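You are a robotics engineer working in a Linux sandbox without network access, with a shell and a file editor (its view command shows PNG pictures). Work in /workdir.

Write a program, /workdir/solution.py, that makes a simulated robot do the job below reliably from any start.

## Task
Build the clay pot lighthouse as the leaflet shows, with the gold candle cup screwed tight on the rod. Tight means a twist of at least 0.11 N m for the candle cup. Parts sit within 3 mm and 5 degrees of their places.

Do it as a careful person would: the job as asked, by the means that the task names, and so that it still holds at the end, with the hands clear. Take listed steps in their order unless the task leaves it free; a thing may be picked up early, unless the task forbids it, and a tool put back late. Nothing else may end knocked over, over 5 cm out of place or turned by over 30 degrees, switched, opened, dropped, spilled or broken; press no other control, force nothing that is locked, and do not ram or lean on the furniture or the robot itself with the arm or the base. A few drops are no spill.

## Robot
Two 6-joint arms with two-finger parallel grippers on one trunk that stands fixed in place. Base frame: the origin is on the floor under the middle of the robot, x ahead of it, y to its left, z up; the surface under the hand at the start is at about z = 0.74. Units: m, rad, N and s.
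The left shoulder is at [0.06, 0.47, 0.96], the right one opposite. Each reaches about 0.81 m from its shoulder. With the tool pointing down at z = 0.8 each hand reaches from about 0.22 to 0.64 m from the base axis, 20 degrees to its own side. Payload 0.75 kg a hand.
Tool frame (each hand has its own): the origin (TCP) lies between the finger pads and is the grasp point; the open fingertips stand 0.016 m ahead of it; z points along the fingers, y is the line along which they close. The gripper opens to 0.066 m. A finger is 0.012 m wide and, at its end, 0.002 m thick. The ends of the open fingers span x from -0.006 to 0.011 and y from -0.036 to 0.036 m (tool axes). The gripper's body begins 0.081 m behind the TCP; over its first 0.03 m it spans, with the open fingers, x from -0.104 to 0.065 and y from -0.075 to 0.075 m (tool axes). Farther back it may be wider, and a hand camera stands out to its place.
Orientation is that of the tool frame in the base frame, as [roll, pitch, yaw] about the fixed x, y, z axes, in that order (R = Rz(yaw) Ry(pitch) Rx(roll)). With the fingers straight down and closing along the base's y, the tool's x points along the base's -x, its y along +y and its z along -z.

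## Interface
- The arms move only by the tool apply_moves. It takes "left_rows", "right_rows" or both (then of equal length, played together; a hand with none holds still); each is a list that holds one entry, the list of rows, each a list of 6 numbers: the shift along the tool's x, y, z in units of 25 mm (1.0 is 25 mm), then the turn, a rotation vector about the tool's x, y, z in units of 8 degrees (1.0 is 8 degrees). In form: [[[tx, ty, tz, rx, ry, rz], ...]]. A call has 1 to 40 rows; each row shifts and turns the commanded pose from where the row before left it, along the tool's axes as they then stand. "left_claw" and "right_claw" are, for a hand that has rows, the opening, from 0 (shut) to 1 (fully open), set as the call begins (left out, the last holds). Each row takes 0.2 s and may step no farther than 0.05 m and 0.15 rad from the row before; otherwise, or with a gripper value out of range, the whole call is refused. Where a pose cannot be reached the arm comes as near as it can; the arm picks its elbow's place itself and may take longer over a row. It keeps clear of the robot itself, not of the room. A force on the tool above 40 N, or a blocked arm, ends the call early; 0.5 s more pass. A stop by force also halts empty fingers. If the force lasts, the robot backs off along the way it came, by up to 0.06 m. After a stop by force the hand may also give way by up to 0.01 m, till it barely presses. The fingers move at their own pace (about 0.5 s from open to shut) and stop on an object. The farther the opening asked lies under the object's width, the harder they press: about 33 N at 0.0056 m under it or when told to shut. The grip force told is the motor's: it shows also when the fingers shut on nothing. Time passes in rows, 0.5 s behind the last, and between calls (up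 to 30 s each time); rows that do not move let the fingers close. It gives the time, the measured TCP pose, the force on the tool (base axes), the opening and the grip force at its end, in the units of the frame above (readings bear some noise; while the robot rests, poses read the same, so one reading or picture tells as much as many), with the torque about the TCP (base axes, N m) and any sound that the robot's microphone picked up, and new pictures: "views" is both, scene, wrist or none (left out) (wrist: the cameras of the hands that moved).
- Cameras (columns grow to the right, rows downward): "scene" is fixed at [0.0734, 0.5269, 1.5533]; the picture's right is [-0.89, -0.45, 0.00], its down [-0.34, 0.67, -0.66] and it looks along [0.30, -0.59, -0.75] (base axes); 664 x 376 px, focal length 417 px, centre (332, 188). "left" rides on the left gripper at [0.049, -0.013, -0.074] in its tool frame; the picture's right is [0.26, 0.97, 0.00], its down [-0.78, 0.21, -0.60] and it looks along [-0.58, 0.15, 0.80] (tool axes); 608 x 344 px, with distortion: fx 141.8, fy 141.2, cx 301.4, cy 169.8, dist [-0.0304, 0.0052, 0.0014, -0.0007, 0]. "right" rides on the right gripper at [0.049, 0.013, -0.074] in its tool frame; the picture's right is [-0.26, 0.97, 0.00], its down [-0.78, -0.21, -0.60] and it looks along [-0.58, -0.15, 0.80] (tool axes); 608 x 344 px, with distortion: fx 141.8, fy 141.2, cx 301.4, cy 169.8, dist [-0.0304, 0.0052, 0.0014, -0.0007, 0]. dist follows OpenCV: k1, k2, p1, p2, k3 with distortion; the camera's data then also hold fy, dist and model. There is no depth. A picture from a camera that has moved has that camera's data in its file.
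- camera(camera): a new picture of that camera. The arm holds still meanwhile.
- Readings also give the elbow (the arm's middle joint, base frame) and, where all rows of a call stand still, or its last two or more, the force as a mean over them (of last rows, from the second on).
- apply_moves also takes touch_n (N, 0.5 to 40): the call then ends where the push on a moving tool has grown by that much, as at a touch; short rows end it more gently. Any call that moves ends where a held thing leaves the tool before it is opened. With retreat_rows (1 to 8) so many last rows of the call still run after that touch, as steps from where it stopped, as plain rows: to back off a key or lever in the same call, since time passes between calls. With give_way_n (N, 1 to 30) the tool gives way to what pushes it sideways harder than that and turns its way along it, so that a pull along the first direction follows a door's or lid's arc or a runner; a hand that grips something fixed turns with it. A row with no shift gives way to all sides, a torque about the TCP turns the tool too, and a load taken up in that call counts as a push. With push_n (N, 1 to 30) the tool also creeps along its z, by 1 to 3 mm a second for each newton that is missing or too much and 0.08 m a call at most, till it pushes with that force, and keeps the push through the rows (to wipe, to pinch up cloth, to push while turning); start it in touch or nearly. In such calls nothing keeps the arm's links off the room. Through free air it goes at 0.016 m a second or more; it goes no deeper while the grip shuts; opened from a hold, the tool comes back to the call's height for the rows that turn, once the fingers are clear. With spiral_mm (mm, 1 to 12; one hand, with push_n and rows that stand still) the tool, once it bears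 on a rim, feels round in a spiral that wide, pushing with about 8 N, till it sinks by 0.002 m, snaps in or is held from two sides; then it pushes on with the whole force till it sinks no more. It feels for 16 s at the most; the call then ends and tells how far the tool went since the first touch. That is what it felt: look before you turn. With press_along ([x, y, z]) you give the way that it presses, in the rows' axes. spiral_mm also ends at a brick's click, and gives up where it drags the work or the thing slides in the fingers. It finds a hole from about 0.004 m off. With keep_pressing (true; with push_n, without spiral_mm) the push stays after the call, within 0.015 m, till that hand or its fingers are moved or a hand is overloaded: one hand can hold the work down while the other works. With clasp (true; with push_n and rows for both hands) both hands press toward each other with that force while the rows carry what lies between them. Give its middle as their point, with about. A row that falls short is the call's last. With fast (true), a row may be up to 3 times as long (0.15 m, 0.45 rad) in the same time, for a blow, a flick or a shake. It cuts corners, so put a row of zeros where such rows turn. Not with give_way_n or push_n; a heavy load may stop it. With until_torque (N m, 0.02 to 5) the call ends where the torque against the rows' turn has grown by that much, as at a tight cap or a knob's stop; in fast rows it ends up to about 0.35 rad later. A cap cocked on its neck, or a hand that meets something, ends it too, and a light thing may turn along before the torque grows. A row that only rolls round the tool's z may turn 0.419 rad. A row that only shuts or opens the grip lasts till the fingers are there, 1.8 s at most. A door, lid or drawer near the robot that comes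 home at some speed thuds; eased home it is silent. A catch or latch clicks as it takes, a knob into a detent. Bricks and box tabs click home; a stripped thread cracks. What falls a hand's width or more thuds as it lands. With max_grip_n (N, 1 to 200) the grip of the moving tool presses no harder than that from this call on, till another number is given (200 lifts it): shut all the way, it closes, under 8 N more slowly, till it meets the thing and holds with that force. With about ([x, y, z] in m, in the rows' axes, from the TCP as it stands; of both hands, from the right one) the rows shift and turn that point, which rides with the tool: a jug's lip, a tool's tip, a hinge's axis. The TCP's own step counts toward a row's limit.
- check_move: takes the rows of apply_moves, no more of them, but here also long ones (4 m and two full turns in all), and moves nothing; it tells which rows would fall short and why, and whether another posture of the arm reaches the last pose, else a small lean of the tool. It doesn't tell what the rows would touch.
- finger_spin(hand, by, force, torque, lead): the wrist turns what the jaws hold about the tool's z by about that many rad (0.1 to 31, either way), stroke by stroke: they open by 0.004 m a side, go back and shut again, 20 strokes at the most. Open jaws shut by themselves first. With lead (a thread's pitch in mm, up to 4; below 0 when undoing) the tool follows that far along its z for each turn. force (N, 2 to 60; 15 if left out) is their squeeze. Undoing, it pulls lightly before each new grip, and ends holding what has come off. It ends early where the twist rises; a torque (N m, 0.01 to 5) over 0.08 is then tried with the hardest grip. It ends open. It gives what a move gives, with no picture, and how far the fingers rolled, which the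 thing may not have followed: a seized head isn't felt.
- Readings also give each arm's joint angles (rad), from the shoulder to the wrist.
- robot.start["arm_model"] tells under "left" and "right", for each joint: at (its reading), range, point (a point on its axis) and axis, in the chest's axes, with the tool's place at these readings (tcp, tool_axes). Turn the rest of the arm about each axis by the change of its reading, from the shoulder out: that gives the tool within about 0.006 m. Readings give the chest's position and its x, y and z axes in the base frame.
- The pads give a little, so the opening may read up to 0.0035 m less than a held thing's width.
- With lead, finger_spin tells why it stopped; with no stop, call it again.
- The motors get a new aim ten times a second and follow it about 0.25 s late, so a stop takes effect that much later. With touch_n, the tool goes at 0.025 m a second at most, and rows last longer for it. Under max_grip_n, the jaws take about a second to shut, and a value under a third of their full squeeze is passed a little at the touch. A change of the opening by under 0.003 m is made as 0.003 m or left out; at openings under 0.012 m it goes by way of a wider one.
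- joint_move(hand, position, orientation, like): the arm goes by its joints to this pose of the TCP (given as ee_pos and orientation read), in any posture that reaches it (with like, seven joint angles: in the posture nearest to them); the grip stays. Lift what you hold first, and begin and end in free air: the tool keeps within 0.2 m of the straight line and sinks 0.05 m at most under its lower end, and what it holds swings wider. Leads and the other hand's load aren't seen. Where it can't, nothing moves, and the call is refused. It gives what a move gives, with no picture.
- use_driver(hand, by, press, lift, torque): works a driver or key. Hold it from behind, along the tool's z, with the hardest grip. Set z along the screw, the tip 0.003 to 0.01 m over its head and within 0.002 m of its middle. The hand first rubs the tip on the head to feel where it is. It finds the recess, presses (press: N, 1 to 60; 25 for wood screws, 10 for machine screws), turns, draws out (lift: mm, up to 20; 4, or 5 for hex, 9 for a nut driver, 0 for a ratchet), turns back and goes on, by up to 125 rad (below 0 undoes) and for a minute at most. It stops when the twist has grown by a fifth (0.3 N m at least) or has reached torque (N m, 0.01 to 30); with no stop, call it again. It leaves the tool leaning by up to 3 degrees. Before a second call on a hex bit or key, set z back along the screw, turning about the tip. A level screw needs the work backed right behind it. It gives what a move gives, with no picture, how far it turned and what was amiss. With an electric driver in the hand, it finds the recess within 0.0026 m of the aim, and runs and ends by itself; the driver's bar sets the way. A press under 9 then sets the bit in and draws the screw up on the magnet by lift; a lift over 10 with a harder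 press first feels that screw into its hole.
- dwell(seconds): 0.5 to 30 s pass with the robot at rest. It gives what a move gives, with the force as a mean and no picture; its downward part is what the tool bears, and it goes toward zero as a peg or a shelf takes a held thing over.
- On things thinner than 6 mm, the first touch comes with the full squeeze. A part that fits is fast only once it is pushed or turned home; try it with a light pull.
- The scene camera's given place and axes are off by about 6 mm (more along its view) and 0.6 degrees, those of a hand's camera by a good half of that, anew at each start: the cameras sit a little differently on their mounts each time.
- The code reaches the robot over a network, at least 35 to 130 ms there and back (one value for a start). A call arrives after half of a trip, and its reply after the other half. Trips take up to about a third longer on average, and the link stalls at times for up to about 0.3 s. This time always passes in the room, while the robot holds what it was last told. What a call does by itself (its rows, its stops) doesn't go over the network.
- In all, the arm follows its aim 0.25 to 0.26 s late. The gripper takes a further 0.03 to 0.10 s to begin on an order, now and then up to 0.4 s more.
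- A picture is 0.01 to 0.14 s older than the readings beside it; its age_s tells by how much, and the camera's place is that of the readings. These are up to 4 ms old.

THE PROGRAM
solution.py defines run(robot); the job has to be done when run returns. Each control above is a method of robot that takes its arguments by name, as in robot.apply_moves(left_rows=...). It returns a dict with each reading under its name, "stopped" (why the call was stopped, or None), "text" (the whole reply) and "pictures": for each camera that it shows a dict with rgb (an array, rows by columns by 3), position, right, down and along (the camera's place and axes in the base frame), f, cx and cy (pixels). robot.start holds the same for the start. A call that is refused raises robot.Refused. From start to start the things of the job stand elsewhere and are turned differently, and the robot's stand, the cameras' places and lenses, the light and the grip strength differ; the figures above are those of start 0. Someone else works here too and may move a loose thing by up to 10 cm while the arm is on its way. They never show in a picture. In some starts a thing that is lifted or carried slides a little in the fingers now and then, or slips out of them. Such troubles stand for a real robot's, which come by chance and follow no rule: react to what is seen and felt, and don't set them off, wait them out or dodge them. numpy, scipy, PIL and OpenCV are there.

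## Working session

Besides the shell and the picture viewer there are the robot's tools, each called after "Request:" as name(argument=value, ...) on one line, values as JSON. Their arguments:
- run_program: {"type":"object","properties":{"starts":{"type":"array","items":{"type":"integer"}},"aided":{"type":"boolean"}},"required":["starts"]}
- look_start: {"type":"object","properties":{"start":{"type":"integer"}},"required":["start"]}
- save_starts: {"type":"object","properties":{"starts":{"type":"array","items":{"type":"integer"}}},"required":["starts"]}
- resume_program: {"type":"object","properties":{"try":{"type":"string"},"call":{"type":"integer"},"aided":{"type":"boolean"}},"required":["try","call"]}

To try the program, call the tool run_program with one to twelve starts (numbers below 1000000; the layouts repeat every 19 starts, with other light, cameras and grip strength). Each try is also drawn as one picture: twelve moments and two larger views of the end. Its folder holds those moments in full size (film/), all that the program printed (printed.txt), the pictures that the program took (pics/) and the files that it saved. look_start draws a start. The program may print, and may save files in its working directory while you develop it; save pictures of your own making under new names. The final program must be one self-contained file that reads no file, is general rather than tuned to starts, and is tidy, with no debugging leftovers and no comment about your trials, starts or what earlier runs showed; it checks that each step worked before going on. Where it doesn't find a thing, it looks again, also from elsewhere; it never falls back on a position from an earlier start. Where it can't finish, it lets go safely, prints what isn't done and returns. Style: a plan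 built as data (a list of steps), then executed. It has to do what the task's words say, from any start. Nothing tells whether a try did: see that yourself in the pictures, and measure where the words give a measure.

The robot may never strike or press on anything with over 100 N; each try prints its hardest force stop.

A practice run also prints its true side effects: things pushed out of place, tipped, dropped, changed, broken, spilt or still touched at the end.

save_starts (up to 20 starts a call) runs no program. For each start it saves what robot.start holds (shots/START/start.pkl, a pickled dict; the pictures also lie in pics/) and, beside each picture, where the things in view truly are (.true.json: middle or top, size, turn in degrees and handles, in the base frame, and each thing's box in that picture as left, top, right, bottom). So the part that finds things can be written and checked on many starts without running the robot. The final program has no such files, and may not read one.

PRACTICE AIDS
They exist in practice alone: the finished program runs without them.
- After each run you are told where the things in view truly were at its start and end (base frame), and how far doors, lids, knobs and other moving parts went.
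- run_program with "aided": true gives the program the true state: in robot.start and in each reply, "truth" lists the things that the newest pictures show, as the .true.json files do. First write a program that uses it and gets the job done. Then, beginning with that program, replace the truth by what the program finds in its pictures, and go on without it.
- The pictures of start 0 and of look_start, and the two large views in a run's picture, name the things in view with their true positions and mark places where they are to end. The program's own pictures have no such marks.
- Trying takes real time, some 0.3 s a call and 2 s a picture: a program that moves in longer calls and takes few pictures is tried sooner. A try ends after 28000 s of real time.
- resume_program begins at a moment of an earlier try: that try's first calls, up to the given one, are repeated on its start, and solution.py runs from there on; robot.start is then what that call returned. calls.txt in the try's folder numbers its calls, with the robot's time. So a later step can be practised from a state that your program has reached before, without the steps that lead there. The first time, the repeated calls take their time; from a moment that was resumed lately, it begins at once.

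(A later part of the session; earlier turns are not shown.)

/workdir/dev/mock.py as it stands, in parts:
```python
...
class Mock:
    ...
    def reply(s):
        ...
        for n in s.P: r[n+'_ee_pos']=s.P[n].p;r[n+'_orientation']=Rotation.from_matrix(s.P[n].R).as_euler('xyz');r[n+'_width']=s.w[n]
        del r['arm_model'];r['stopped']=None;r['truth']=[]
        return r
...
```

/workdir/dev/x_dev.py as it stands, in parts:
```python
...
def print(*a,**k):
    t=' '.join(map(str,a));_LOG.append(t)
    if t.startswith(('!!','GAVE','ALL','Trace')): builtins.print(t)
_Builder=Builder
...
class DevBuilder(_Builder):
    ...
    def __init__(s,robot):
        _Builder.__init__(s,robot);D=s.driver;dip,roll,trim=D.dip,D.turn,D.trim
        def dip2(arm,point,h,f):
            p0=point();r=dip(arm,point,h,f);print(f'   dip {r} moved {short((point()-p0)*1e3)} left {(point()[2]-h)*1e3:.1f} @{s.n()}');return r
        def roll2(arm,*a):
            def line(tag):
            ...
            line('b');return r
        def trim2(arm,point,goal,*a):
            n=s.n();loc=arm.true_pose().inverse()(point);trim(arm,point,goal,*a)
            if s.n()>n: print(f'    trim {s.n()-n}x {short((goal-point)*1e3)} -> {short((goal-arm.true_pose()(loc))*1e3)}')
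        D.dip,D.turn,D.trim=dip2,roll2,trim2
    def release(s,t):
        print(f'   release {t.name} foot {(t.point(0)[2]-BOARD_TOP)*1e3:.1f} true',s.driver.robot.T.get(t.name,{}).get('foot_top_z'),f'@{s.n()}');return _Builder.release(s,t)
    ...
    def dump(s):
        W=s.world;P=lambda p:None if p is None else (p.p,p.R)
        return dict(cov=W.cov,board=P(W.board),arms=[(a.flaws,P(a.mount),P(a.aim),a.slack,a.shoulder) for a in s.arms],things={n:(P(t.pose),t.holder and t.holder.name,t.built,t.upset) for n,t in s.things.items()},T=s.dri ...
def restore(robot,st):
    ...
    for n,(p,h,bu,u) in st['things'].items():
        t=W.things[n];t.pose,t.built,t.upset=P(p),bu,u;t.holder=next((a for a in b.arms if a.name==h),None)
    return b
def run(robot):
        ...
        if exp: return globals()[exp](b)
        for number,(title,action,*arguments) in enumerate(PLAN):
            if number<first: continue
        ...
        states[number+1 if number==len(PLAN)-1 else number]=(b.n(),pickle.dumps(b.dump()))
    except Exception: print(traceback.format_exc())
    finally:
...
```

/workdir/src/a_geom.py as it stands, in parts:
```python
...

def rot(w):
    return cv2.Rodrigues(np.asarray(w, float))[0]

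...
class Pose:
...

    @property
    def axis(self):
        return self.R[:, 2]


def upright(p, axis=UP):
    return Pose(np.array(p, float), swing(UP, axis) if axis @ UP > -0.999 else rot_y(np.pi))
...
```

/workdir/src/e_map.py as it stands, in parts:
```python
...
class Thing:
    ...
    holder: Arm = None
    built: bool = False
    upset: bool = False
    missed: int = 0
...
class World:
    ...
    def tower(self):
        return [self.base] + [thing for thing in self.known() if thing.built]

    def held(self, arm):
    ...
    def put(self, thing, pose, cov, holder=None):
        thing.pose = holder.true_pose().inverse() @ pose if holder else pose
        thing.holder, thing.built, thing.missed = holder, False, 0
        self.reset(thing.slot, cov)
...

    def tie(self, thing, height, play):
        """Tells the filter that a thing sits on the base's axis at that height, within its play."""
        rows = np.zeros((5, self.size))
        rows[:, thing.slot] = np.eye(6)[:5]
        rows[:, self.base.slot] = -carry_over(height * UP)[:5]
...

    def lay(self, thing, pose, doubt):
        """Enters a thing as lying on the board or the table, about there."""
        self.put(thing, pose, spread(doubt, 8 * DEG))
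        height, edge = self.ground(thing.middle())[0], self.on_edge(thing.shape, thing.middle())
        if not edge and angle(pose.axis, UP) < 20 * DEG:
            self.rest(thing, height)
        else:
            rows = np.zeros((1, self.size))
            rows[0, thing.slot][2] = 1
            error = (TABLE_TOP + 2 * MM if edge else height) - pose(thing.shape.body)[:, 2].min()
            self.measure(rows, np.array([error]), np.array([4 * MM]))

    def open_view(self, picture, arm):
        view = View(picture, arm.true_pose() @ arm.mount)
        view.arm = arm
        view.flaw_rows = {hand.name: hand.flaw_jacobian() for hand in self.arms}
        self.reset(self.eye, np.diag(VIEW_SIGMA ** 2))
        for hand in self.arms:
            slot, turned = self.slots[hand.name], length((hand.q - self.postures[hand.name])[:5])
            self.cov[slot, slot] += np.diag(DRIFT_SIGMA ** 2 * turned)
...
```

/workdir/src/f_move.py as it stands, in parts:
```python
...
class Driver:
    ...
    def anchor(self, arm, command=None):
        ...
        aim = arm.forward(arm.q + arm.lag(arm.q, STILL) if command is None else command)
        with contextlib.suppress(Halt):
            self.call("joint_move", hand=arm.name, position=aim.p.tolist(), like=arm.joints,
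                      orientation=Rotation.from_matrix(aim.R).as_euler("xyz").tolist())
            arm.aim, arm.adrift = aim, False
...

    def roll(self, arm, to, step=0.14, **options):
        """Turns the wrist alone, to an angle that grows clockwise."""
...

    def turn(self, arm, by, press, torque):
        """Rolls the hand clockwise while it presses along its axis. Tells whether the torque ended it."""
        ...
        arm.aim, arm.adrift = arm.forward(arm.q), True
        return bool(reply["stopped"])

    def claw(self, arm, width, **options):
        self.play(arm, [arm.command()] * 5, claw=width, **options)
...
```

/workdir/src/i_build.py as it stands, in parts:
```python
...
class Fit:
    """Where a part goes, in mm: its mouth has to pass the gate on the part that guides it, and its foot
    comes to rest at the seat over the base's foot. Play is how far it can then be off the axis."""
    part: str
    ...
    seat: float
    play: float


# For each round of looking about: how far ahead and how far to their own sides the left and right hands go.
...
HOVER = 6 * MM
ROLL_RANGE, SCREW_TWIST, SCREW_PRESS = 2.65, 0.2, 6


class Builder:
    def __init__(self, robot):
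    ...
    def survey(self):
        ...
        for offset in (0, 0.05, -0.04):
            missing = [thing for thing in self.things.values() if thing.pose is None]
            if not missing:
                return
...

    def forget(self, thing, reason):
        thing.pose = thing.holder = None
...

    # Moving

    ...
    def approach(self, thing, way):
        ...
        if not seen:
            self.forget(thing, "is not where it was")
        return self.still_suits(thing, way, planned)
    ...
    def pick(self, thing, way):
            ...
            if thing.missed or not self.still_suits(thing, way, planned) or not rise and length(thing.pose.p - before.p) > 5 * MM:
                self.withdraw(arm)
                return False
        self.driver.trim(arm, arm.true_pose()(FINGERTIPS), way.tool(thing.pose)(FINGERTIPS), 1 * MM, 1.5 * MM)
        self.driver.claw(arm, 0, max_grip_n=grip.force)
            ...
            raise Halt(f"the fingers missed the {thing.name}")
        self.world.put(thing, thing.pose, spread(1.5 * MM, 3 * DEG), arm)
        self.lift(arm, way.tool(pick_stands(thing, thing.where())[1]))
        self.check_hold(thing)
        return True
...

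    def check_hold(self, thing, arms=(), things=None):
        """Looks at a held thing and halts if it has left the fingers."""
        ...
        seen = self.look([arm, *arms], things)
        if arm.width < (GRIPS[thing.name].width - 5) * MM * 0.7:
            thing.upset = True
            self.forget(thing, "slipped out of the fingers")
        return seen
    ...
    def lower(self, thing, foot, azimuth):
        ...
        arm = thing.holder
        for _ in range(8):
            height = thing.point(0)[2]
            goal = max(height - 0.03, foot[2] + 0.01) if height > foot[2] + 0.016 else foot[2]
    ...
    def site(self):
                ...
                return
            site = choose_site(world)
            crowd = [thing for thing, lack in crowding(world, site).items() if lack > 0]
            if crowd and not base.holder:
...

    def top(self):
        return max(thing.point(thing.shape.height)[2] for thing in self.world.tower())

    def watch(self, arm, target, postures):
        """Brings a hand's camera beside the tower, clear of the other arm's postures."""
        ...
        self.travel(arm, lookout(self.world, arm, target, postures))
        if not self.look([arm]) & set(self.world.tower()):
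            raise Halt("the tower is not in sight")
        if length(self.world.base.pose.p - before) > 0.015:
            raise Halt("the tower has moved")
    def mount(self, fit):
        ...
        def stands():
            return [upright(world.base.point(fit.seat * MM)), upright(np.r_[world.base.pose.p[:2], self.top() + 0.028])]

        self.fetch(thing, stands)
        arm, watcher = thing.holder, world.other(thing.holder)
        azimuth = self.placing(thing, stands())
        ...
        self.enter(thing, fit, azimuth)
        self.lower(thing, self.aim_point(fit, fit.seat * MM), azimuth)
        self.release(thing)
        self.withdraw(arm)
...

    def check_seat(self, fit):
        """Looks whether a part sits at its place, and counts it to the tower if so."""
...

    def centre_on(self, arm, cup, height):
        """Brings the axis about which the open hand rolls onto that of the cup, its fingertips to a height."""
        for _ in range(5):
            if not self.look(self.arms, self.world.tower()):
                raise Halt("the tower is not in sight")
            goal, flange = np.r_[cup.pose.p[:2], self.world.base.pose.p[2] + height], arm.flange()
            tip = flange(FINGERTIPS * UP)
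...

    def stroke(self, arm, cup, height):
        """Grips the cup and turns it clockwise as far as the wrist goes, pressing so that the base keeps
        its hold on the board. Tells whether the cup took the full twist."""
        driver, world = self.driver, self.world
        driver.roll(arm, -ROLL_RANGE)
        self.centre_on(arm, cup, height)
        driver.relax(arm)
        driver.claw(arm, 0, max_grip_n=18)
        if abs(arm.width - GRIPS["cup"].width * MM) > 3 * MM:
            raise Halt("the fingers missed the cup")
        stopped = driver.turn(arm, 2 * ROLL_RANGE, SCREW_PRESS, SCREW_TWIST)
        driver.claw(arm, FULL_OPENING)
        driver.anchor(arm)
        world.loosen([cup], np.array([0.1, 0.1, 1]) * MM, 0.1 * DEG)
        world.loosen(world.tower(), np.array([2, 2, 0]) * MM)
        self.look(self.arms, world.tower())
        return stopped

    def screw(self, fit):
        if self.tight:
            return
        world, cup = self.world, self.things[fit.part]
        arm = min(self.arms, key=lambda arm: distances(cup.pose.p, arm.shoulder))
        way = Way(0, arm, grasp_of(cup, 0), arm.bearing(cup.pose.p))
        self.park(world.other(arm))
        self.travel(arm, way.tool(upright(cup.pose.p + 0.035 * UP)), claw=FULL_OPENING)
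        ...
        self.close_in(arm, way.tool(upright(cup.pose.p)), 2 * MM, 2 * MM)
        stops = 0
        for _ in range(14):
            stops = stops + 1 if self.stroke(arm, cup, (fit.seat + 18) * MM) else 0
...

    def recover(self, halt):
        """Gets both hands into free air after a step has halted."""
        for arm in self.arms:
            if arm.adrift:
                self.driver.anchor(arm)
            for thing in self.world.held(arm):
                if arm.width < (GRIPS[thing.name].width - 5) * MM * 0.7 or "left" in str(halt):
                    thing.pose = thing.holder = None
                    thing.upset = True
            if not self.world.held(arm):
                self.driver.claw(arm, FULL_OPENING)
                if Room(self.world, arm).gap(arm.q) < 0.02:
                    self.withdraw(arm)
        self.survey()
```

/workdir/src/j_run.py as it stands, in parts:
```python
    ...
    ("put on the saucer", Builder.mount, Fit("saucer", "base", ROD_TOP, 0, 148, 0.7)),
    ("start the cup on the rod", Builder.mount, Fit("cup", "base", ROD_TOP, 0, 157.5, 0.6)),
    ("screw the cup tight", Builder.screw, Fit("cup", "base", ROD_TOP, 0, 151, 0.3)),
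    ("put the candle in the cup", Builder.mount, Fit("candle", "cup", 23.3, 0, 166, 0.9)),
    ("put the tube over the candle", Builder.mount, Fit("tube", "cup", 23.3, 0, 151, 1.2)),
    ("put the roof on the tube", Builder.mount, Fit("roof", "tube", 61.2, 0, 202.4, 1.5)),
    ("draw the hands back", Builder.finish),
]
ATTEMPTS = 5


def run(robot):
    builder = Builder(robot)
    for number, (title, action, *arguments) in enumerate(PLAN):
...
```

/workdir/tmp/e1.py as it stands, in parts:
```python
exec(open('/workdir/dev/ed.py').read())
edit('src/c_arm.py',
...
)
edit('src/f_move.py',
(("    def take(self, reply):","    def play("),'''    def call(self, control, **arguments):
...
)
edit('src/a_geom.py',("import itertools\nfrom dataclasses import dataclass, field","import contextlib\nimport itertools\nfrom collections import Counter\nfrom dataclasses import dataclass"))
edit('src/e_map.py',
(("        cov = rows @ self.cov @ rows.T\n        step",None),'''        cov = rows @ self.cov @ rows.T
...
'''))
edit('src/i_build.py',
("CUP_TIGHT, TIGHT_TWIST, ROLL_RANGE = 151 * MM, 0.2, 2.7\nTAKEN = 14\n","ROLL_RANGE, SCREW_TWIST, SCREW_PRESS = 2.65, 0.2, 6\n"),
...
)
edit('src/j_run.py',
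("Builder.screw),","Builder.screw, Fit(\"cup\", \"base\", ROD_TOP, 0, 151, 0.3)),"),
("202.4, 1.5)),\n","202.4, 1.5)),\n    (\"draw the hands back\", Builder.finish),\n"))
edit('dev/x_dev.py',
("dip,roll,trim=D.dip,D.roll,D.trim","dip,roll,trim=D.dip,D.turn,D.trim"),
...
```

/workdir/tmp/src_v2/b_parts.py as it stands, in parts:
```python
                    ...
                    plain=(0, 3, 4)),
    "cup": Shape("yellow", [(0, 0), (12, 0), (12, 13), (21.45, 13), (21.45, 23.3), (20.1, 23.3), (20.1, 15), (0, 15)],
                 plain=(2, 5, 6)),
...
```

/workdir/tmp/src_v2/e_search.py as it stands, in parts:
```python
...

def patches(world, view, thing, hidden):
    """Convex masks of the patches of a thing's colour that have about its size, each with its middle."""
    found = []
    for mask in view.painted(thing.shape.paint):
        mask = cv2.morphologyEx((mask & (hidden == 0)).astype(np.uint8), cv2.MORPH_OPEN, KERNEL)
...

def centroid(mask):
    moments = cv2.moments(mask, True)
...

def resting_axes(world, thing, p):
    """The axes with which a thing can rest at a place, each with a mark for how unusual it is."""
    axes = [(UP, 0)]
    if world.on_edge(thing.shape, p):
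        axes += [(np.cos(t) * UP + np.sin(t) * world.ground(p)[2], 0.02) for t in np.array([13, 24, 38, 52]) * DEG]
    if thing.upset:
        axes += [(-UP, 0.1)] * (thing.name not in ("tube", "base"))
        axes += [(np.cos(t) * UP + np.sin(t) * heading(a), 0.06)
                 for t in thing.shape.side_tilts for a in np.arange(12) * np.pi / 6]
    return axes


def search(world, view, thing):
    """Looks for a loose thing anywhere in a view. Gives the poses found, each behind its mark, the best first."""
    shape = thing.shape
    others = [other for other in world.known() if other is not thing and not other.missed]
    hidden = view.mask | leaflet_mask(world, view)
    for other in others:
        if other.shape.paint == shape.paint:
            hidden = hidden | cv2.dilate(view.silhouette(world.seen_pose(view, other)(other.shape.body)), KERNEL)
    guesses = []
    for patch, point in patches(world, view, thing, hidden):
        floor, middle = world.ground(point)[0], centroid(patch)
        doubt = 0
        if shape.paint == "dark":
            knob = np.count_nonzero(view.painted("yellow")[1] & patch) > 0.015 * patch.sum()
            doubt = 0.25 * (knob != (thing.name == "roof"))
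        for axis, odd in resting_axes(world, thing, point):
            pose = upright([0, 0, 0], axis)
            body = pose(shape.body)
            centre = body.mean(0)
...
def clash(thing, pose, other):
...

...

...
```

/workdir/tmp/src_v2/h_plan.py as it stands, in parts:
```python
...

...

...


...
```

View /workdir/runs/022_start2/film.png

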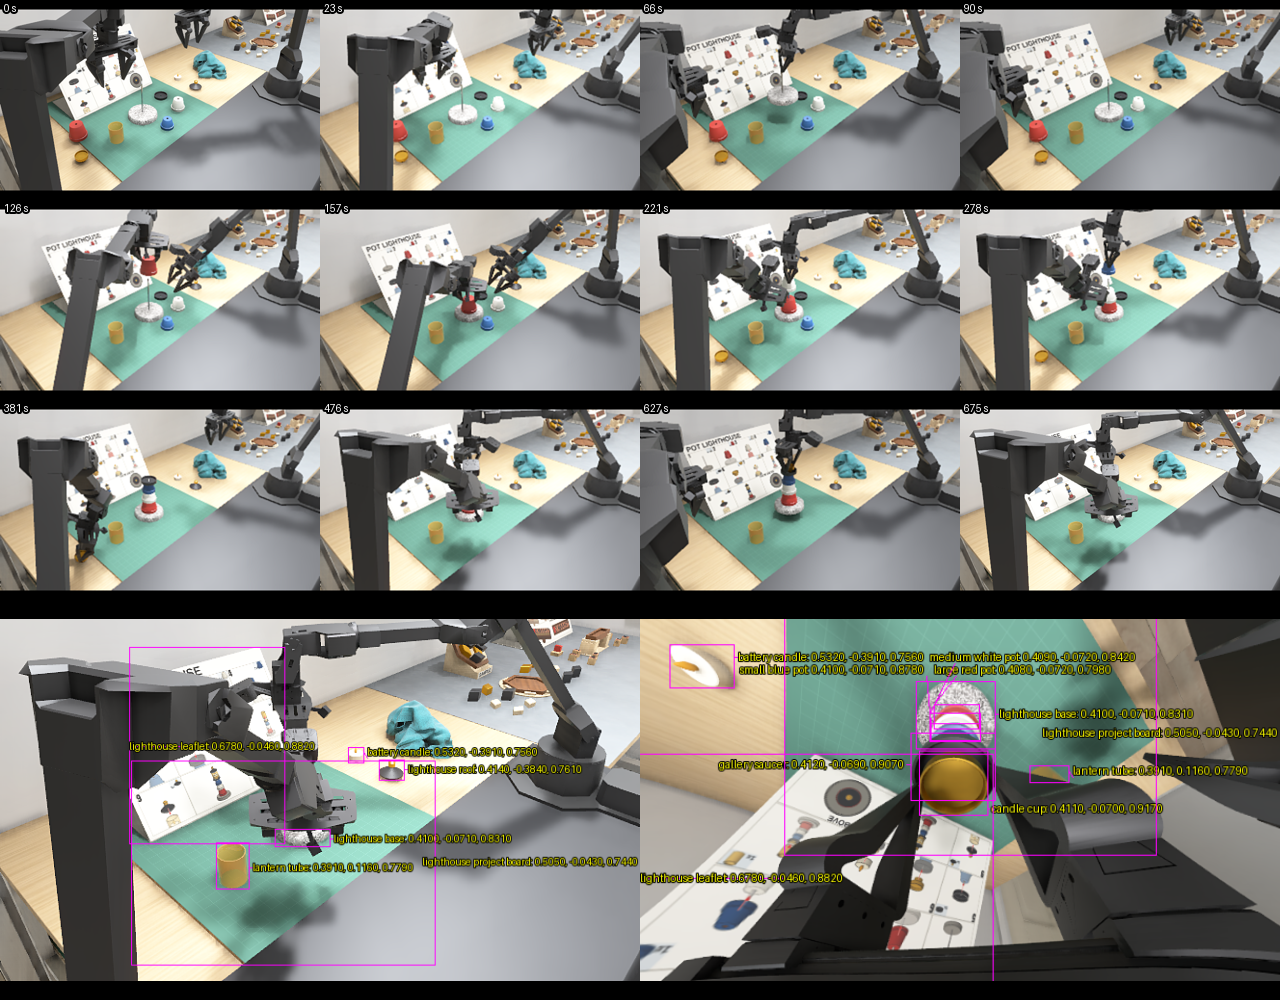

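```bash
cd /workdir; cat > tmp/e2.py <<'EOF'
exec(open('/workdir/dev/ed.py').read())
edit('src/b_parts.py',("(20.1, 15), (0, 15)]","(20.1, 16.5), (0, 16.5)]"))
edit('src/f_move.py',(("    def turn(","    def claw("),""),
(("    def roll(","    def claw("),'''    def roll(self, arm, to):
        """Turns the wrist alone, to an angle that grows clockwise."""
        start = arm.command()
        end = np.r_[start[:5], arm.sign * to]
        self.play(arm, np.linspace(start, end, int(abs(end[5] - start[5]) / 0.14) + 2)[1:])

'''))
edit('src/e_map.py',
("    built: bool = False\n","    seat: float = None\n"),
("    @property\n    def shape(self):","    @property\n    def built(self):\n        return self.seat is not None\n\n    @property\n    def shape(self):"),
("thing.holder, thing.built, thing.missed = holder, False, 0","thing.holder, thing.seat, thing.missed = holder, None, 0"),
("        return [self.base] + [thing for thing in self.known() if thing.built]\n",'''        return [self.base] + [thing for thing in self.things.values() if thing.built]

    def top(self):
        return max(thing.point(thing.shape.height)[2] for thing in self.tower())

    def on_tower(self, thing, pose):
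        """Whether a thing at that pose lies on the base or hangs on what stands there."""
        body = pose(thing.shape.body)
        return (thing is not self.base and self.base.pose is not None and body[:, 2].min() > BOARD_TOP + 0.011
                and distances(body.mean(0), self.base.where().p) < 0.06)

    def forget(self, thing):
        for part in self.tower() if thing is self.base else [thing]:
            part.pose = part.holder = None
        thing.seat = None
'''),
("    def tie(self, thing, height, play):","    def tie(self, thing, height, play=1 * MM):"),
("        rows = np.zeros((5, self.size))\n","        thing.seat = height\n        rows = np.zeros((5, self.size))\n"),
(("    def lay(","    def open_view("),'''    def lay(self, thing, pose, doubt):
        """Enters a thing as lying about there. The base takes along what is built on it."""
        self.put(thing, pose, spread(doubt, 8 * DEG))
        if self.on_tower(thing, pose):
            return
        height, edge = self.ground(thing.middle())[0], self.on_edge(thing.shape, thing.middle())
        if not edge and angle(pose.axis, UP) < (8 if thing.upset else 20) * DEG:
            self.rest(thing, height)
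        else:
            rows = np.zeros((1, self.size))
            rows[0, thing.slot][2] = 1
            error = (TABLE_TOP + 2 * MM if edge else height) - pose(thing.shape.body)[:, 2].min()
            self.measure(rows, np.array([error]), np.array([4 * MM]))
        for part in self.tower()[1:] if thing is self.base else []:
            part.pose = upright(thing.point(part.seat))
            self.reset(part.slot, spread(0.1, 8 * DEG))
            self.tie(part, part.seat)

'''))
edit('src/a_geom.py',("def rot(w):",'''def distances(points, p):
    """How far points lie from another as seen from above."""
    return np.linalg.norm((points - p)[..., :2], axis=-1)


def rot(w):'''))
edit('src/e_search.py',
(("def patches(","def centroid("),'''def berths(world, view, thing, ray):
    """Where on a ray a thing's middle can be: over the board or the table or, if it was upset, on the tower."""
    points, low = [], on_level(view.pose.p, ray, BOARD_TOP + 0.015)
    behind_leaflet = world.board.inverse()(low)[0] > LEAFLET_FOOT + 0.03 and world.ground(low)[1] < -0.05
    if ray[2] < -0.4 and in_work_area(low) and not behind_leaflet:
        points.append(low)
    if thing.upset and thing is not world.base and world.base.pose is not None:
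        level = ray * [1, 1, 0]
        high = view.pose.p + ray * ((world.base.where().p - view.pose.p) @ level) / (level @ level)
        if distances(high, world.base.where().p) < 0.03 and BOARD_TOP + 0.035 < high[2] < world.top() + 0.04:
            points.append(high)
    return points


def patches(world, view, thing, hidden):
    """Convex masks of the patches of a thing's colour that have about its size, each with its middle."""
    found = []
    for mask in view.painted(thing.shape.paint):
        mask = cv2.morphologyEx((mask & (hidden == 0)).astype(np.uint8), cv2.MORPH_OPEN, KERNEL)
        for contour in cv2.findContours(mask, cv2.RETR_EXTERNAL, cv2.CHAIN_APPROX_SIMPLE)[0]:
            hull = cv2.convexHull(contour)
            if cv2.contourArea(hull) < 40 or cv2.contourArea(contour) < 0.3 * cv2.contourArea(hull):
                continue
            patch = cv2.fillConvexPoly(np.zeros_like(mask), hull, 1)
            ray = view.rays(centroid(patch))[0]
            if angle(ray, view.pose.axis) > 62 * DEG or any(overlap(patch, other, hidden) > 0.9 for other, _ in found):
                continue
            for point in berths(world, view, thing, ray):
                usual = view.silhouette(upright(point - 0.015 * UP)(thing.shape.body)).sum()
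                if 0.3 * usual < patch.sum() < 2.4 * usual:
                    found.append((patch, point))
    return found


'''),
(("def resting_axes(","def search("),'''def resting_axes(world, thing, p):
    """The axes with which a thing can rest at a place, each with a mark for how unusual it is."""
    def tilted(tilts, ways, odd):
        return [(np.cos(tilt) * UP + np.sin(tilt) * way, odd) for tilt in tilts for way in ways]

    axes, ways = [(UP, 0)], [heading(a) for a in np.arange(12) * np.pi / 6]
    if world.on_edge(thing.shape, p):
        axes += tilted(np.array([13, 24, 38, 52]) * DEG, [world.ground(p)[2]], 0.02)
    if thing.upset:
        axes += [(-UP, 0.1)] * (thing.name not in ("tube", "base"))
        axes += tilted(thing.shape.side_tilts, ways, 0.06) + tilted([17 * DEG, 36 * DEG], ways[::2], 0.08)
    return axes


def guess_pose(view, shape, axis, point, floor, patch, hidden):
    """The pose with that axis whose silhouette is centred on a patch: on the floor, or else as far off as the point."""
    pose, middle = upright([0, 0, 0], axis), centroid(patch)
    body = pose(shape.body)

    def behind(pixel):
        ray = view.rays(pixel)[0]
        if floor is None:
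            return view.pose.p + ray * length(point - view.pose.p)
        return on_level(view.pose.p, ray, floor - body[:, 2].min() + body[:, 2].mean())

    pose = pose.shifted(behind(middle) - body.mean(0))
    shown = view.silhouette(pose(shape.body)) & (hidden == 0)
    return pose.shifted(behind(middle) - behind(centroid(shown))) if shown.any() else pose


'''),
("    others = [other for other in world.known() if other is not thing and not other.missed]\n",
 "    own = world.tower() if thing is world.base else [thing]\n    others = [other for other in world.known() if other not in own and not other.missed]\n"),
("        floor, middle = world.ground(point)[0], centroid(patch)\n","        floor = world.ground(point)[0] if point[2] < BOARD_TOP + 0.02 else None\n"),
(("            pose = upright([0, 0, 0], axis)\n            body = pose(shape.body)\n            centre","    found = []\n    for _, odd"),
'''            pose = guess_pose(view, shape, axis, point, floor, patch, hidden)
            fit = overlap(view.silhouette(pose(shape.body)), patch, hidden)
            guesses.append((fit - odd / 2 - doubt, odd, doubt, pose, patch))
'''),
("(6 if odd else 2) * DEG)","(9 if thing.upset else 6 if odd else 2) * DEG)"),
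("    return not other.holder and length(apart[:2]) < 0.6 * (thing.shape.radius + other.shape.radius)",
 "    if other.holder or thing.upset and (other.built or other.name == \"base\"):\n        return False\n    return length(apart[:2]) < 0.6 * (thing.shape.radius + other.shape.radius)"),
("    if thing.holder or thing.built or thing is world.base and len(world.tower()) > 1:\n        return False\n    return refind(world, view, thing, FAIR_MARK + 0.2)",
 "    if thing.holder or thing.built or thing is world.base and len(world.tower()) > 1:\n        return False\n    return refind(world, view, thing, FAIR_MARK + 0.2)"),
("if thing.pose is None]\n    found","if thing.pose is None and not thing.built]\n    found"),
)
edit('src/h_plan.py',
(("def distances(","def board_grid"),""),
("        return ways\n","        return ways\n"),
("            way = best_way(room, grasp_of(self.thing, lean), pick_stands(self.thing, pose),\n                           ALL_TURNS if tilted else PICK_TURNS, FULL_OPENING)",
 "            way = best_way(room, grasp_of(self.thing, lean), stands, ALL_TURNS if tilted else PICK_TURNS, FULL_OPENING)"),
("        ways = []\n        for room, lean","        ways, stands = [], pick_stands(self.thing, pose)\n        for room, lean"),
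)
edit('src/i_build.py',
("ROLL_RANGE, SCREW_TWIST, SCREW_PRESS = 2.65, 0.2, 6\n","ROLL_RANGE = 2.66\n# Twists as the wrist reads them, its own friction included: the cup bears on its seat, is tight, needs no more.\nBITE_TWIST, TIGHT_TWIST, FULL_TWIST = 0.11, 0.165, 0.23\n"),
(("    def forget(","    # Moving"),'''    def lose(self, thing, reason, upset=True):
        self.world.forget(thing)
        thing.upset |= upset
        raise Halt(f"the {thing.name} {reason}")

'''),
("self.forget(thing, \"is not where it was\")","self.lose(thing, \"is not where it was\", upset=False)"),
("            thing.upset = True\n            self.forget(thing, \"slipped out of the fingers\")","            self.lose(thing, \"slipped out of the fingers\")"),
("            thing.upset = True\n            self.forget(thing, \"does not stand","            self.lose(thing, \"does not stand"),
("        if arm.width < (GRIPS[thing.name].width - 5) * MM * 0.7:\n            self.lose","        if has_slipped(thing):\n            self.lose"),
("class Builder:",'''def has_slipped(thing):
    return thing.holder.width < (GRIPS[thing.name].width - 3) * MM * 0.7


class Builder:'''),
("        self.world.put(thing, thing.pose, spread(1.5 * MM, 3 * DEG), arm)\n        self.lift(arm, way.tool(pick_stands(thing, thing.where())[1]))\n",
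'''        pose, aloft = thing.pose, self.world.on_tower(thing, thing.pose)
        self.world.put(thing, pose, spread(1.5 * MM, 3 * DEG), arm)
        if aloft:
            self.lift_off(thing)
        else:
            self.lift(arm, way.tool(pick_stands(thing, pose)[1]))
'''),
("    def check_hold(",'''    def lift_off(self, thing):
        """Draws a held thing up off the tower in short steps, righting it on the way."""
        arm = thing.holder
        grip = arm.true_pose()(FINGERTIPS)
        for _ in range(12):
            if thing.where()(thing.shape.hull)[:, 2].min() > self.world.top() + 0.02:
                return
            tool, turn = arm.true_pose(), rotvec(swing(thing.where().axis, UP))
            R = rot(turn * min(1, 8 * DEG / max(length(turn), 1e-6))) @ tool.R
            self.driver.glide(arm, Pose(np.r_[grip[:2], tool(FINGERTIPS)[2] + 0.02] - R @ FINGERTIPS, R), 0.004)

    def check_hold('''),
(("    def top(self):","    def watch("),""),
("        for _ in range(8):\n            if not base.holder and min(","        if len(world.tower()) > 1:\n            return\n        for _ in range(8):\n            if not base.holder and min("),
("            site = choose_site(world)\n","            for thing in world.known():\n                if thing.holder and thing is not base:\n                    self.put_aside(thing)\n            site = choose_site(world)\n"),
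("        if not self.look([arm]) & set(self.world.tower()):\n            raise Halt(\"the tower is not in sight\")\n","        if not self.look([arm]) & set(self.world.tower()):\n            self.lose(self.world.base, \"is not in sight\", upset=False)\n"),
("self.top() + 0.028","world.top() + 0.028"),
("        self.fetch(thing, stands)\n        arm, watcher",'''        if not thing.holder and thing.upset and self.is_seated(fit):
            arm = min(self.arms, key=lambda arm: distances(thing.pose.p, arm.shoulder))
            self.watch(arm, thing.middle(), None)
            return self.check_seat(fit)
        self.fetch(thing, stands)
        arm, watcher'''),
("        self.lower(thing, self.aim_point(fit, fit.seat * MM), azimuth)\n","        with contextlib.suppress(Halt):\n            self.lower(thing, self.aim_point(fit, fit.seat * MM), azimuth)\n"),
(("    def check_seat(","    def centre_on("),'''    def is_seated(self, fit):
        thing, base = self.things[fit.part], self.world.base
        off = thing.middle() - base.point(fit.seat * MM + thing.shape.height / 2)
        return (length(off[:2]) < fit.stray * MM and abs(off[2]) < 3.2 * MM
                and angle(thing.pose.axis, base.pose.axis) < 7 * DEG)

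    def check_seat(self, fit):
        """Looks whether a part sits at its place, and counts it to the tower if so."""
        world, thing = self.world, self.things[fit.part]
        world.loosen(world.tower(), np.array([1.5, 1.5, 0]) * MM)
        for part in world.tower()[1:]:
            world.loosen([part], np.array([0.3, 0.3, 0.1]) * MM, 0.2 * DEG)
        world.put(thing, upright(world.base.point(fit.seat * MM)), spread(3 * MM, 3 * DEG))
        thing.seat = fit.seat * MM
        if thing not in self.look(self.arms, world.tower()):
            self.lose(thing, "is not on the tower")
        if not self.is_seated(fit):
            thing.seat, thing.upset = None, True
            raise Halt(f"the {thing.name} does not sit at its place")
        world.tie(thing, fit.seat * MM, fit.play * MM)

'''),
("    play: float\n","    play: float\n    stray: float = 5\n"),
("Play is how far it can then be off the axis.","Play is how far it usually is off the axis then,\n    stray how far it may seem to be."),
("            if not self.look(self.arms, self.world.tower()):\n                raise Halt(\"the tower is not in sight\")\n","            if not self.look(self.arms, self.world.tower()):\n                self.lose(self.world.base, \"is not in sight\", upset=False)\n"),
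(("    def stroke(","    def screw("),'''    def stroke(self, arm, cup, height):
        """Grips the cup and turns it clockwise as far as the wrist goes. Once the cup bites, the hand presses
        more and more, so that the base keeps its hold on the board. Tells whether the cup is tight."""
        driver, world = self.driver, self.world
        driver.roll(arm, -ROLL_RANGE)
        self.centre_on(arm, cup, height)
        driver.relax(arm)
        driver.claw(arm, 0, max_grip_n=25)
        if abs(arm.width - GRIPS["cup"].width * MM) > 3 * MM:
            raise Halt("the fingers missed the cup")
        command, roll, twists, bites = arm.command(), -ROLL_RANGE, [0, 0, 0], 0
        while (roll < ROLL_RANGE - 0.1 and bites < 14 and np.mean(twists[-2:]) < FULL_TWIST
               and arm.flange()(FINGERTIPS * UP)[2] > world.base.pose.p[2] + height - 5 * MM):
            bites += twists[-1] > BITE_TWIST
            roll += 0.14 if twists[-1] > BITE_TWIST else 0.28
            driver.play(arm, [np.r_[command[:5] + np.eye(5)[1] * (0.015 + 0.003 * bites), arm.sign * roll]])
            twists.append(arm.twist)
        driver.relax(arm)
        driver.claw(arm, FULL_OPENING)
        world.loosen([cup], np.array([0.1, 0.1, 1]) * MM, 0.1 * DEG)
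        world.loosen(world.tower(), np.array([2, 2, 0]) * MM)
        self.look(self.arms, world.tower())
        return np.mean(twists[-2:]) >= FULL_TWIST or bites >= 8 and np.mean(twists[-4:]) > TIGHT_TWIST

'''),
(("        stops = 0\n","        self.withdraw(arm)\n        self.check_seat(fit)\n        self.tight"),'''        if not any(self.stroke(arm, cup, (fit.seat + 16.5) * MM) for _ in range(14)):
            raise Halt("the cup does not get tight")
'''),
(("    def recover(",None),'''    def recover(self, halt):
        """Gets both hands into free air after a step has halted, and looks for what is missing nearby."""
        world = self.world
        for arm in self.arms:
            if arm.adrift:
                self.driver.anchor(arm)
            for thing in world.held(arm):
                if has_slipped(thing) or "left the tool" in str(halt):
                    world.forget(thing)
                    thing.upset, arm.burden = True, 0.0
                elif world.on_tower(thing, thing.where()):
                    self.lift_off(thing)
            if not world.held(arm):
                self.driver.relax(arm)
                self.driver.claw(arm, FULL_OPENING)
                if world.base.pose is None or Room(world, arm).gap(arm.q) < 0.03:
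                    self.withdraw(arm)
        missing = [thing for thing in self.things.values() if thing.pose is None and thing.upset]
        if missing and world.board is not None:
            self.look(self.arms)
            for thing in missing:
                if not any(refind(world, view, thing, FAIR_MARK + 0.25) for view in self.views.values()):
                    world.forget(thing)

    def give_up(self):
        """Sets down what the hands hold and draws them back, as far as that can be done."""
        for arm in self.arms:
            with contextlib.suppress(Halt):
                for thing in self.world.held(arm):
                    self.put_aside(thing)
            with contextlib.suppress(Halt):
                self.park(arm)
'''),
("missing = [thing for thing in self.things.values() if thing.pose is None]\n            if not missing","missing = [thing for thing in self.things.values() if thing.pose is None and not thing.built]\n            if not missing"),
)
edit('src/j_run.py',
("ROD_TOP, 0, 151, 0.3)","ROD_TOP, 0, 152, 0.3)"),("0, 166, 0.9)","0, 168.5, 0.9)"),("0, 151, 1.2)","0, 152, 1.2)"),("202.4, 1.5)","203.4, 1.5, stray=2.3)"),("157.5, 0.6","158, 0.6"),
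(("ATTEMPTS = 5",None),'''ATTEMPTS = 6


def run(robot):
    """Works through the plan. After a halt it begins anew; a step that is done already passes at once."""
    builder, halts, halt = Builder(robot), Counter(), None
    pending = PLAN
    while max(halts.values(), default=0) < ATTEMPTS:
        try:
            if halt:
                builder.recover(halt)
            for number, (_, action, *arguments) in enumerate(PLAN):
                pending = PLAN[number:]
                action(builder, *arguments)
            print("The lighthouse is built.")
            return
        except Halt as trouble:
            halt = trouble
            halts[pending[0][0]] += 1
            print(f"Could not {pending[0][0]}: {halt}")
    with contextlib.suppress(Halt):
        builder.recover(halt)
    builder.give_up()
    print("Not done:", "; ".join(step[0] for step in pending))
'''))
edit('dev/x_dev.py',
(("        def roll2(","        def trim2"),'''        play=D.play
        def play2(arm,cs,**k):
            play(arm,cs,**k)
            if sys._getframe(1).f_code.co_name=='stroke':
                if arm.twist>.09 and D.robot.T: D.pictures([s.world.other(arm)]);s.line(arm,'t')
                s.tw.append('%.0f'%(arm.twist*100))
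'''),
("dip,roll,trim=D.dip,D.turn,D.trim","dip,trim=D.dip,D.trim"),
("D.dip,D.turn,D.trim=dip2,roll2,trim2","D.dip,D.play,D.trim=dip2,play2,trim2"),
("    def release(s,t):",'''    def line(s,arm,tag):
        T=s.driver.robot.T;W=s.world;cup=s.things['cup']
        print('    turn',tag,'@%d'%s.n(),'q6 %.2f'%(arm.q[5]*arm.sign),'M %.2f'%arm.twist,'w',arm.width,'tip',short((arm.flange()([0,0,.016])-W.base.pose.p)*1e3),'tilt %.1f'%(angle(arm.flange().axis,-UP)/DEG),'est %.1f'%((cup.pose.p-W.base.pose.p)[2]*1e3),
          *(('| rel',(T['cup']['yaw']-T['base']['yaw'])%360,T['cup']['foot_top_z'][0],'base',T['base']['yaw'],T['base']['centre'][:2],T['base']['tilt']) if T else ()))
    def stroke(s,arm,*a):
        s.tw=[];r=_Builder.stroke(s,arm,*a);print('    twists',' '.join(s.tw));s.line(arm,'end');return r
    def is_seated(s,fit):
        t,b=s.things[fit.part],s.world.base;r=_Builder.is_seated(s,fit)
        print(f'  seated {r} {t.name}',short((t.middle()-b.point(fit.seat*MM+t.shape.height/2))*1e3),'tilt %.1f'%(angle(t.pose.axis,b.pose.axis)/DEG));return r
    def release(s,t):'''),
("t.holder and t.holder.name,t.built,t.upset)","t.holder and t.holder.name,t.seat,t.upset)"),
("t.pose,t.built,t.upset=P(p),bu,u","t.pose,t.seat,t.upset=P(p),bu,u"),
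("T=s.driver.robot.T)","T=s.driver.robot.T,tight=s.tight)"),
("    return b\n","    b.tight=st['tight'];return b\n"),
("def run(robot):\n    spy","_run=run\ndef run(robot):\n    spy"),
(("        for number,(title,action,*arguments) in enumerate(PLAN):","    except Exception"),'''        global Builder
        Builder=lambda robot:b
        for number,(title,action,*arguments) in enumerate(list(PLAN)):
            def step(b,*a,number=number,title=title,name=action.__name__):
                if number>globals().get('LAST',99): return
                n=b.n();st=pickle.dumps(b.dump());k=len(_LOG);print(f'== {number} {title} @{n} t={spy.log[-1][2]["clock"]}')
                try: getattr(b,name)(*a)
                except Halt as e: print(f'!! {title}: {e} @{b.n()}');states.setdefault(number,(n,st));raise
                if b.n()==n: del _LOG[k:]
                else: states.setdefault(number,(n,st));b.report()
            PLAN[number]=(title,step,*arguments)
        _run(spy)
'''),
("('!!','GAVE','ALL','Trace')","('!!','Not done','The light','Trace')"),
)
EOF
python3 tmp/e2.py && echo 'ATTEMPTS=4' > tmp/opt.py && dev/mk.sh dev/x_common.py tmp/opt.py dev/x_dev.py; sed -i "s/r\['stopped'\]=None/r['left_moment']=r['right_moment']=[0,0,.3];r['stopped']=None/" dev/mock.py; OMP_NUM_THREADS=1 timeout 500 python3 dev/mock.py 2 2>&1 | grep -v "look\|vs base\|trim\|truth" | tail -32 | cut -c1-180; cat dev/t_survey.py | head -40
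```

```text
2179 solution.py
    turn end @788 q6 -2.38 M 0.30 w 0.066 tip [-0.5 -0.5 160.5] tilt 0.9 est 158.0 | rel 339.0 0.74 base -91.0 [0.425, -0.042] 0
    turn t @796 q6 -2.38 M 0.30 w 0.0423 tip [-0.5 -0.6 160.5] tilt 0.9 est 158.0 | rel 339.0 0.74 base -91.0 [0.425, -0.042] 0
    twists 30
    turn end @799 q6 -2.38 M 0.30 w 0.066 tip [-0.5 -0.6 160.5] tilt 0.9 est 158.0 | rel 339.0 0.74 base -91.0 [0.425, -0.042] 0
    turn t @807 q6 -2.38 M 0.30 w 0.0423 tip [-0.5 -0.6 160.5] tilt 0.9 est 158.0 | rel 339.0 0.74 base -91.0 [0.425, -0.042] 0
    twists 30
    turn end @810 q6 -2.38 M 0.30 w 0.066 tip [-0.5 -0.6 160.5] tilt 0.9 est 158.0 | rel 339.0 0.74 base -91.0 [0.425, -0.042] 0
    turn t @818 q6 -2.38 M 0.30 w 0.0423 tip [-0.5 -0.5 160.5] tilt 0.9 est 158.0 | rel 339.0 0.74 base -91.0 [0.425, -0.042] 0
    twists 30
    turn end @821 q6 -2.38 M 0.30 w 0.066 tip [-0.5 -0.5 160.5] tilt 0.9 est 158.0 | rel 339.0 0.74 base -91.0 [0.425, -0.042] 0
    turn t @829 q6 -2.38 M 0.30 w 0.0423 tip [-0.5 -0.6 160.5] tilt 0.9 est 158.0 | rel 339.0 0.74 base -91.0 [0.425, -0.042] 0
    twists 30
    turn end @832 q6 -2.38 M 0.30 w 0.066 tip [-0.5 -0.6 160.5] tilt 0.9 est 158.0 | rel 339.0 0.74 base -91.0 [0.425, -0.042] 0
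    turn t @840 q6 -2.38 M 0.30 w 0.0423 tip [-0.5 -0.6 160.5] tilt 0.9 est 158.0 | rel 339.0 0.74 base -91.0 [0.425, -0.042] 0
    twists 30
    turn end @843 q6 -2.38 M 0.30 w 0.066 tip [-0.5 -0.6 160.5] tilt 0.9 est 158.0 | rel 339.0 0.74 base -91.0 [0.425, -0.042] 0
    turn t @851 q6 -2.38 M 0.30 w 0.0423 tip [-0.6 -0.6 160.5] tilt 0.9 est 158.0 | rel 339.0 0.74 base -91.0 [0.425, -0.042] 0
    twists 30
    turn end @854 q6 -2.38 M 0.30 w 0.066 tip [-0.6 -0.6 160.5] tilt 0.9 est 158.0 | rel 339.0 0.74 base -91.0 [0.425, -0.042] 0
    turn t @862 q6 -2.38 M 0.30 w 0.0423 tip [-0.5 -0.6 160.5] tilt 0.9 est 158.0 | rel 339.0 0.74 base -91.0 [0.425, -0.042] 0
    twists 30
    turn end @865 q6 -2.38 M 0.30 w 0.066 tip [-0.5 -0.6 160.5] tilt 0.9 est 158.0 | rel 339.0 0.74 base -91.0 [0.425, -0.042] 0
    turn t @873 q6 -2.38 M 0.30 w 0.0423 tip [-0.5 -0.6 160.5] tilt 0.9 est 158.0 | rel 339.0 0.74 base -91.0 [0.425, -0.042] 0
    twists 30
    turn end @876 q6 -2.38 M 0.30 w 0.066 tip [-0.5 -0.6 160.5] tilt 0.9 est 158.0 | rel 339.0 0.74 base -91.0 [0.425, -0.042] 0
    turn t @884 q6 -2.38 M 0.30 w 0.0423 tip [-0.6 -0.5 160.5] tilt 0.9 est 158.0 | rel 339.0 0.74 base -91.0 [0.425, -0.042] 0
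    twists 30
    turn end @887 q6 -2.38 M 0.30 w 0.066 tip [-0.6 -0.5 160.5] tilt 0.9 est 158.0 | rel 339.0 0.74 base -91.0 [0.425, -0.042] 0
!! screw the cup tight: the cup does not get tight @887
Could not screw the cup tight: the cup does not get tight
Not done: screw the cup tight; put the candle in the cup; put the tube over the candle; put the roof on the tube; draw the hands back

exec(open('/workdir/dev/sv.py').read())
import sys
for k in map(int,sys.argv[1:]):
    L=load_log(k);T=log_truth(L);arms,W=fresh(L);shots=[]
    for i,a,p in frames(L,arms):
        if i>0: shots.append((a,p,[(b.q,b.width) for b in arms]))
    t0=time.time();map_out(W,shots)
    o=f'{k} {time.time()-t0:.0f}s board {(W.board.p[:2]-T["board"]["centre"][:2])*1e3}'
    for n,t in W.things.items():
        if t.pose is None: o+=f' {n}:NONE';continue
        e=(t.middle()-T[n]['centre'])*1e3
        o+=f' {n[:3]}:{length(e):.0f}'+(f'({angle(t.pose.axis,UP)/DEG:.0f}/{T[n]["tilt"]})' if T[n]['tilt'] or angle(t.pose.axis,UP)>3*DEG else '')
    print(o,flush=True)
```

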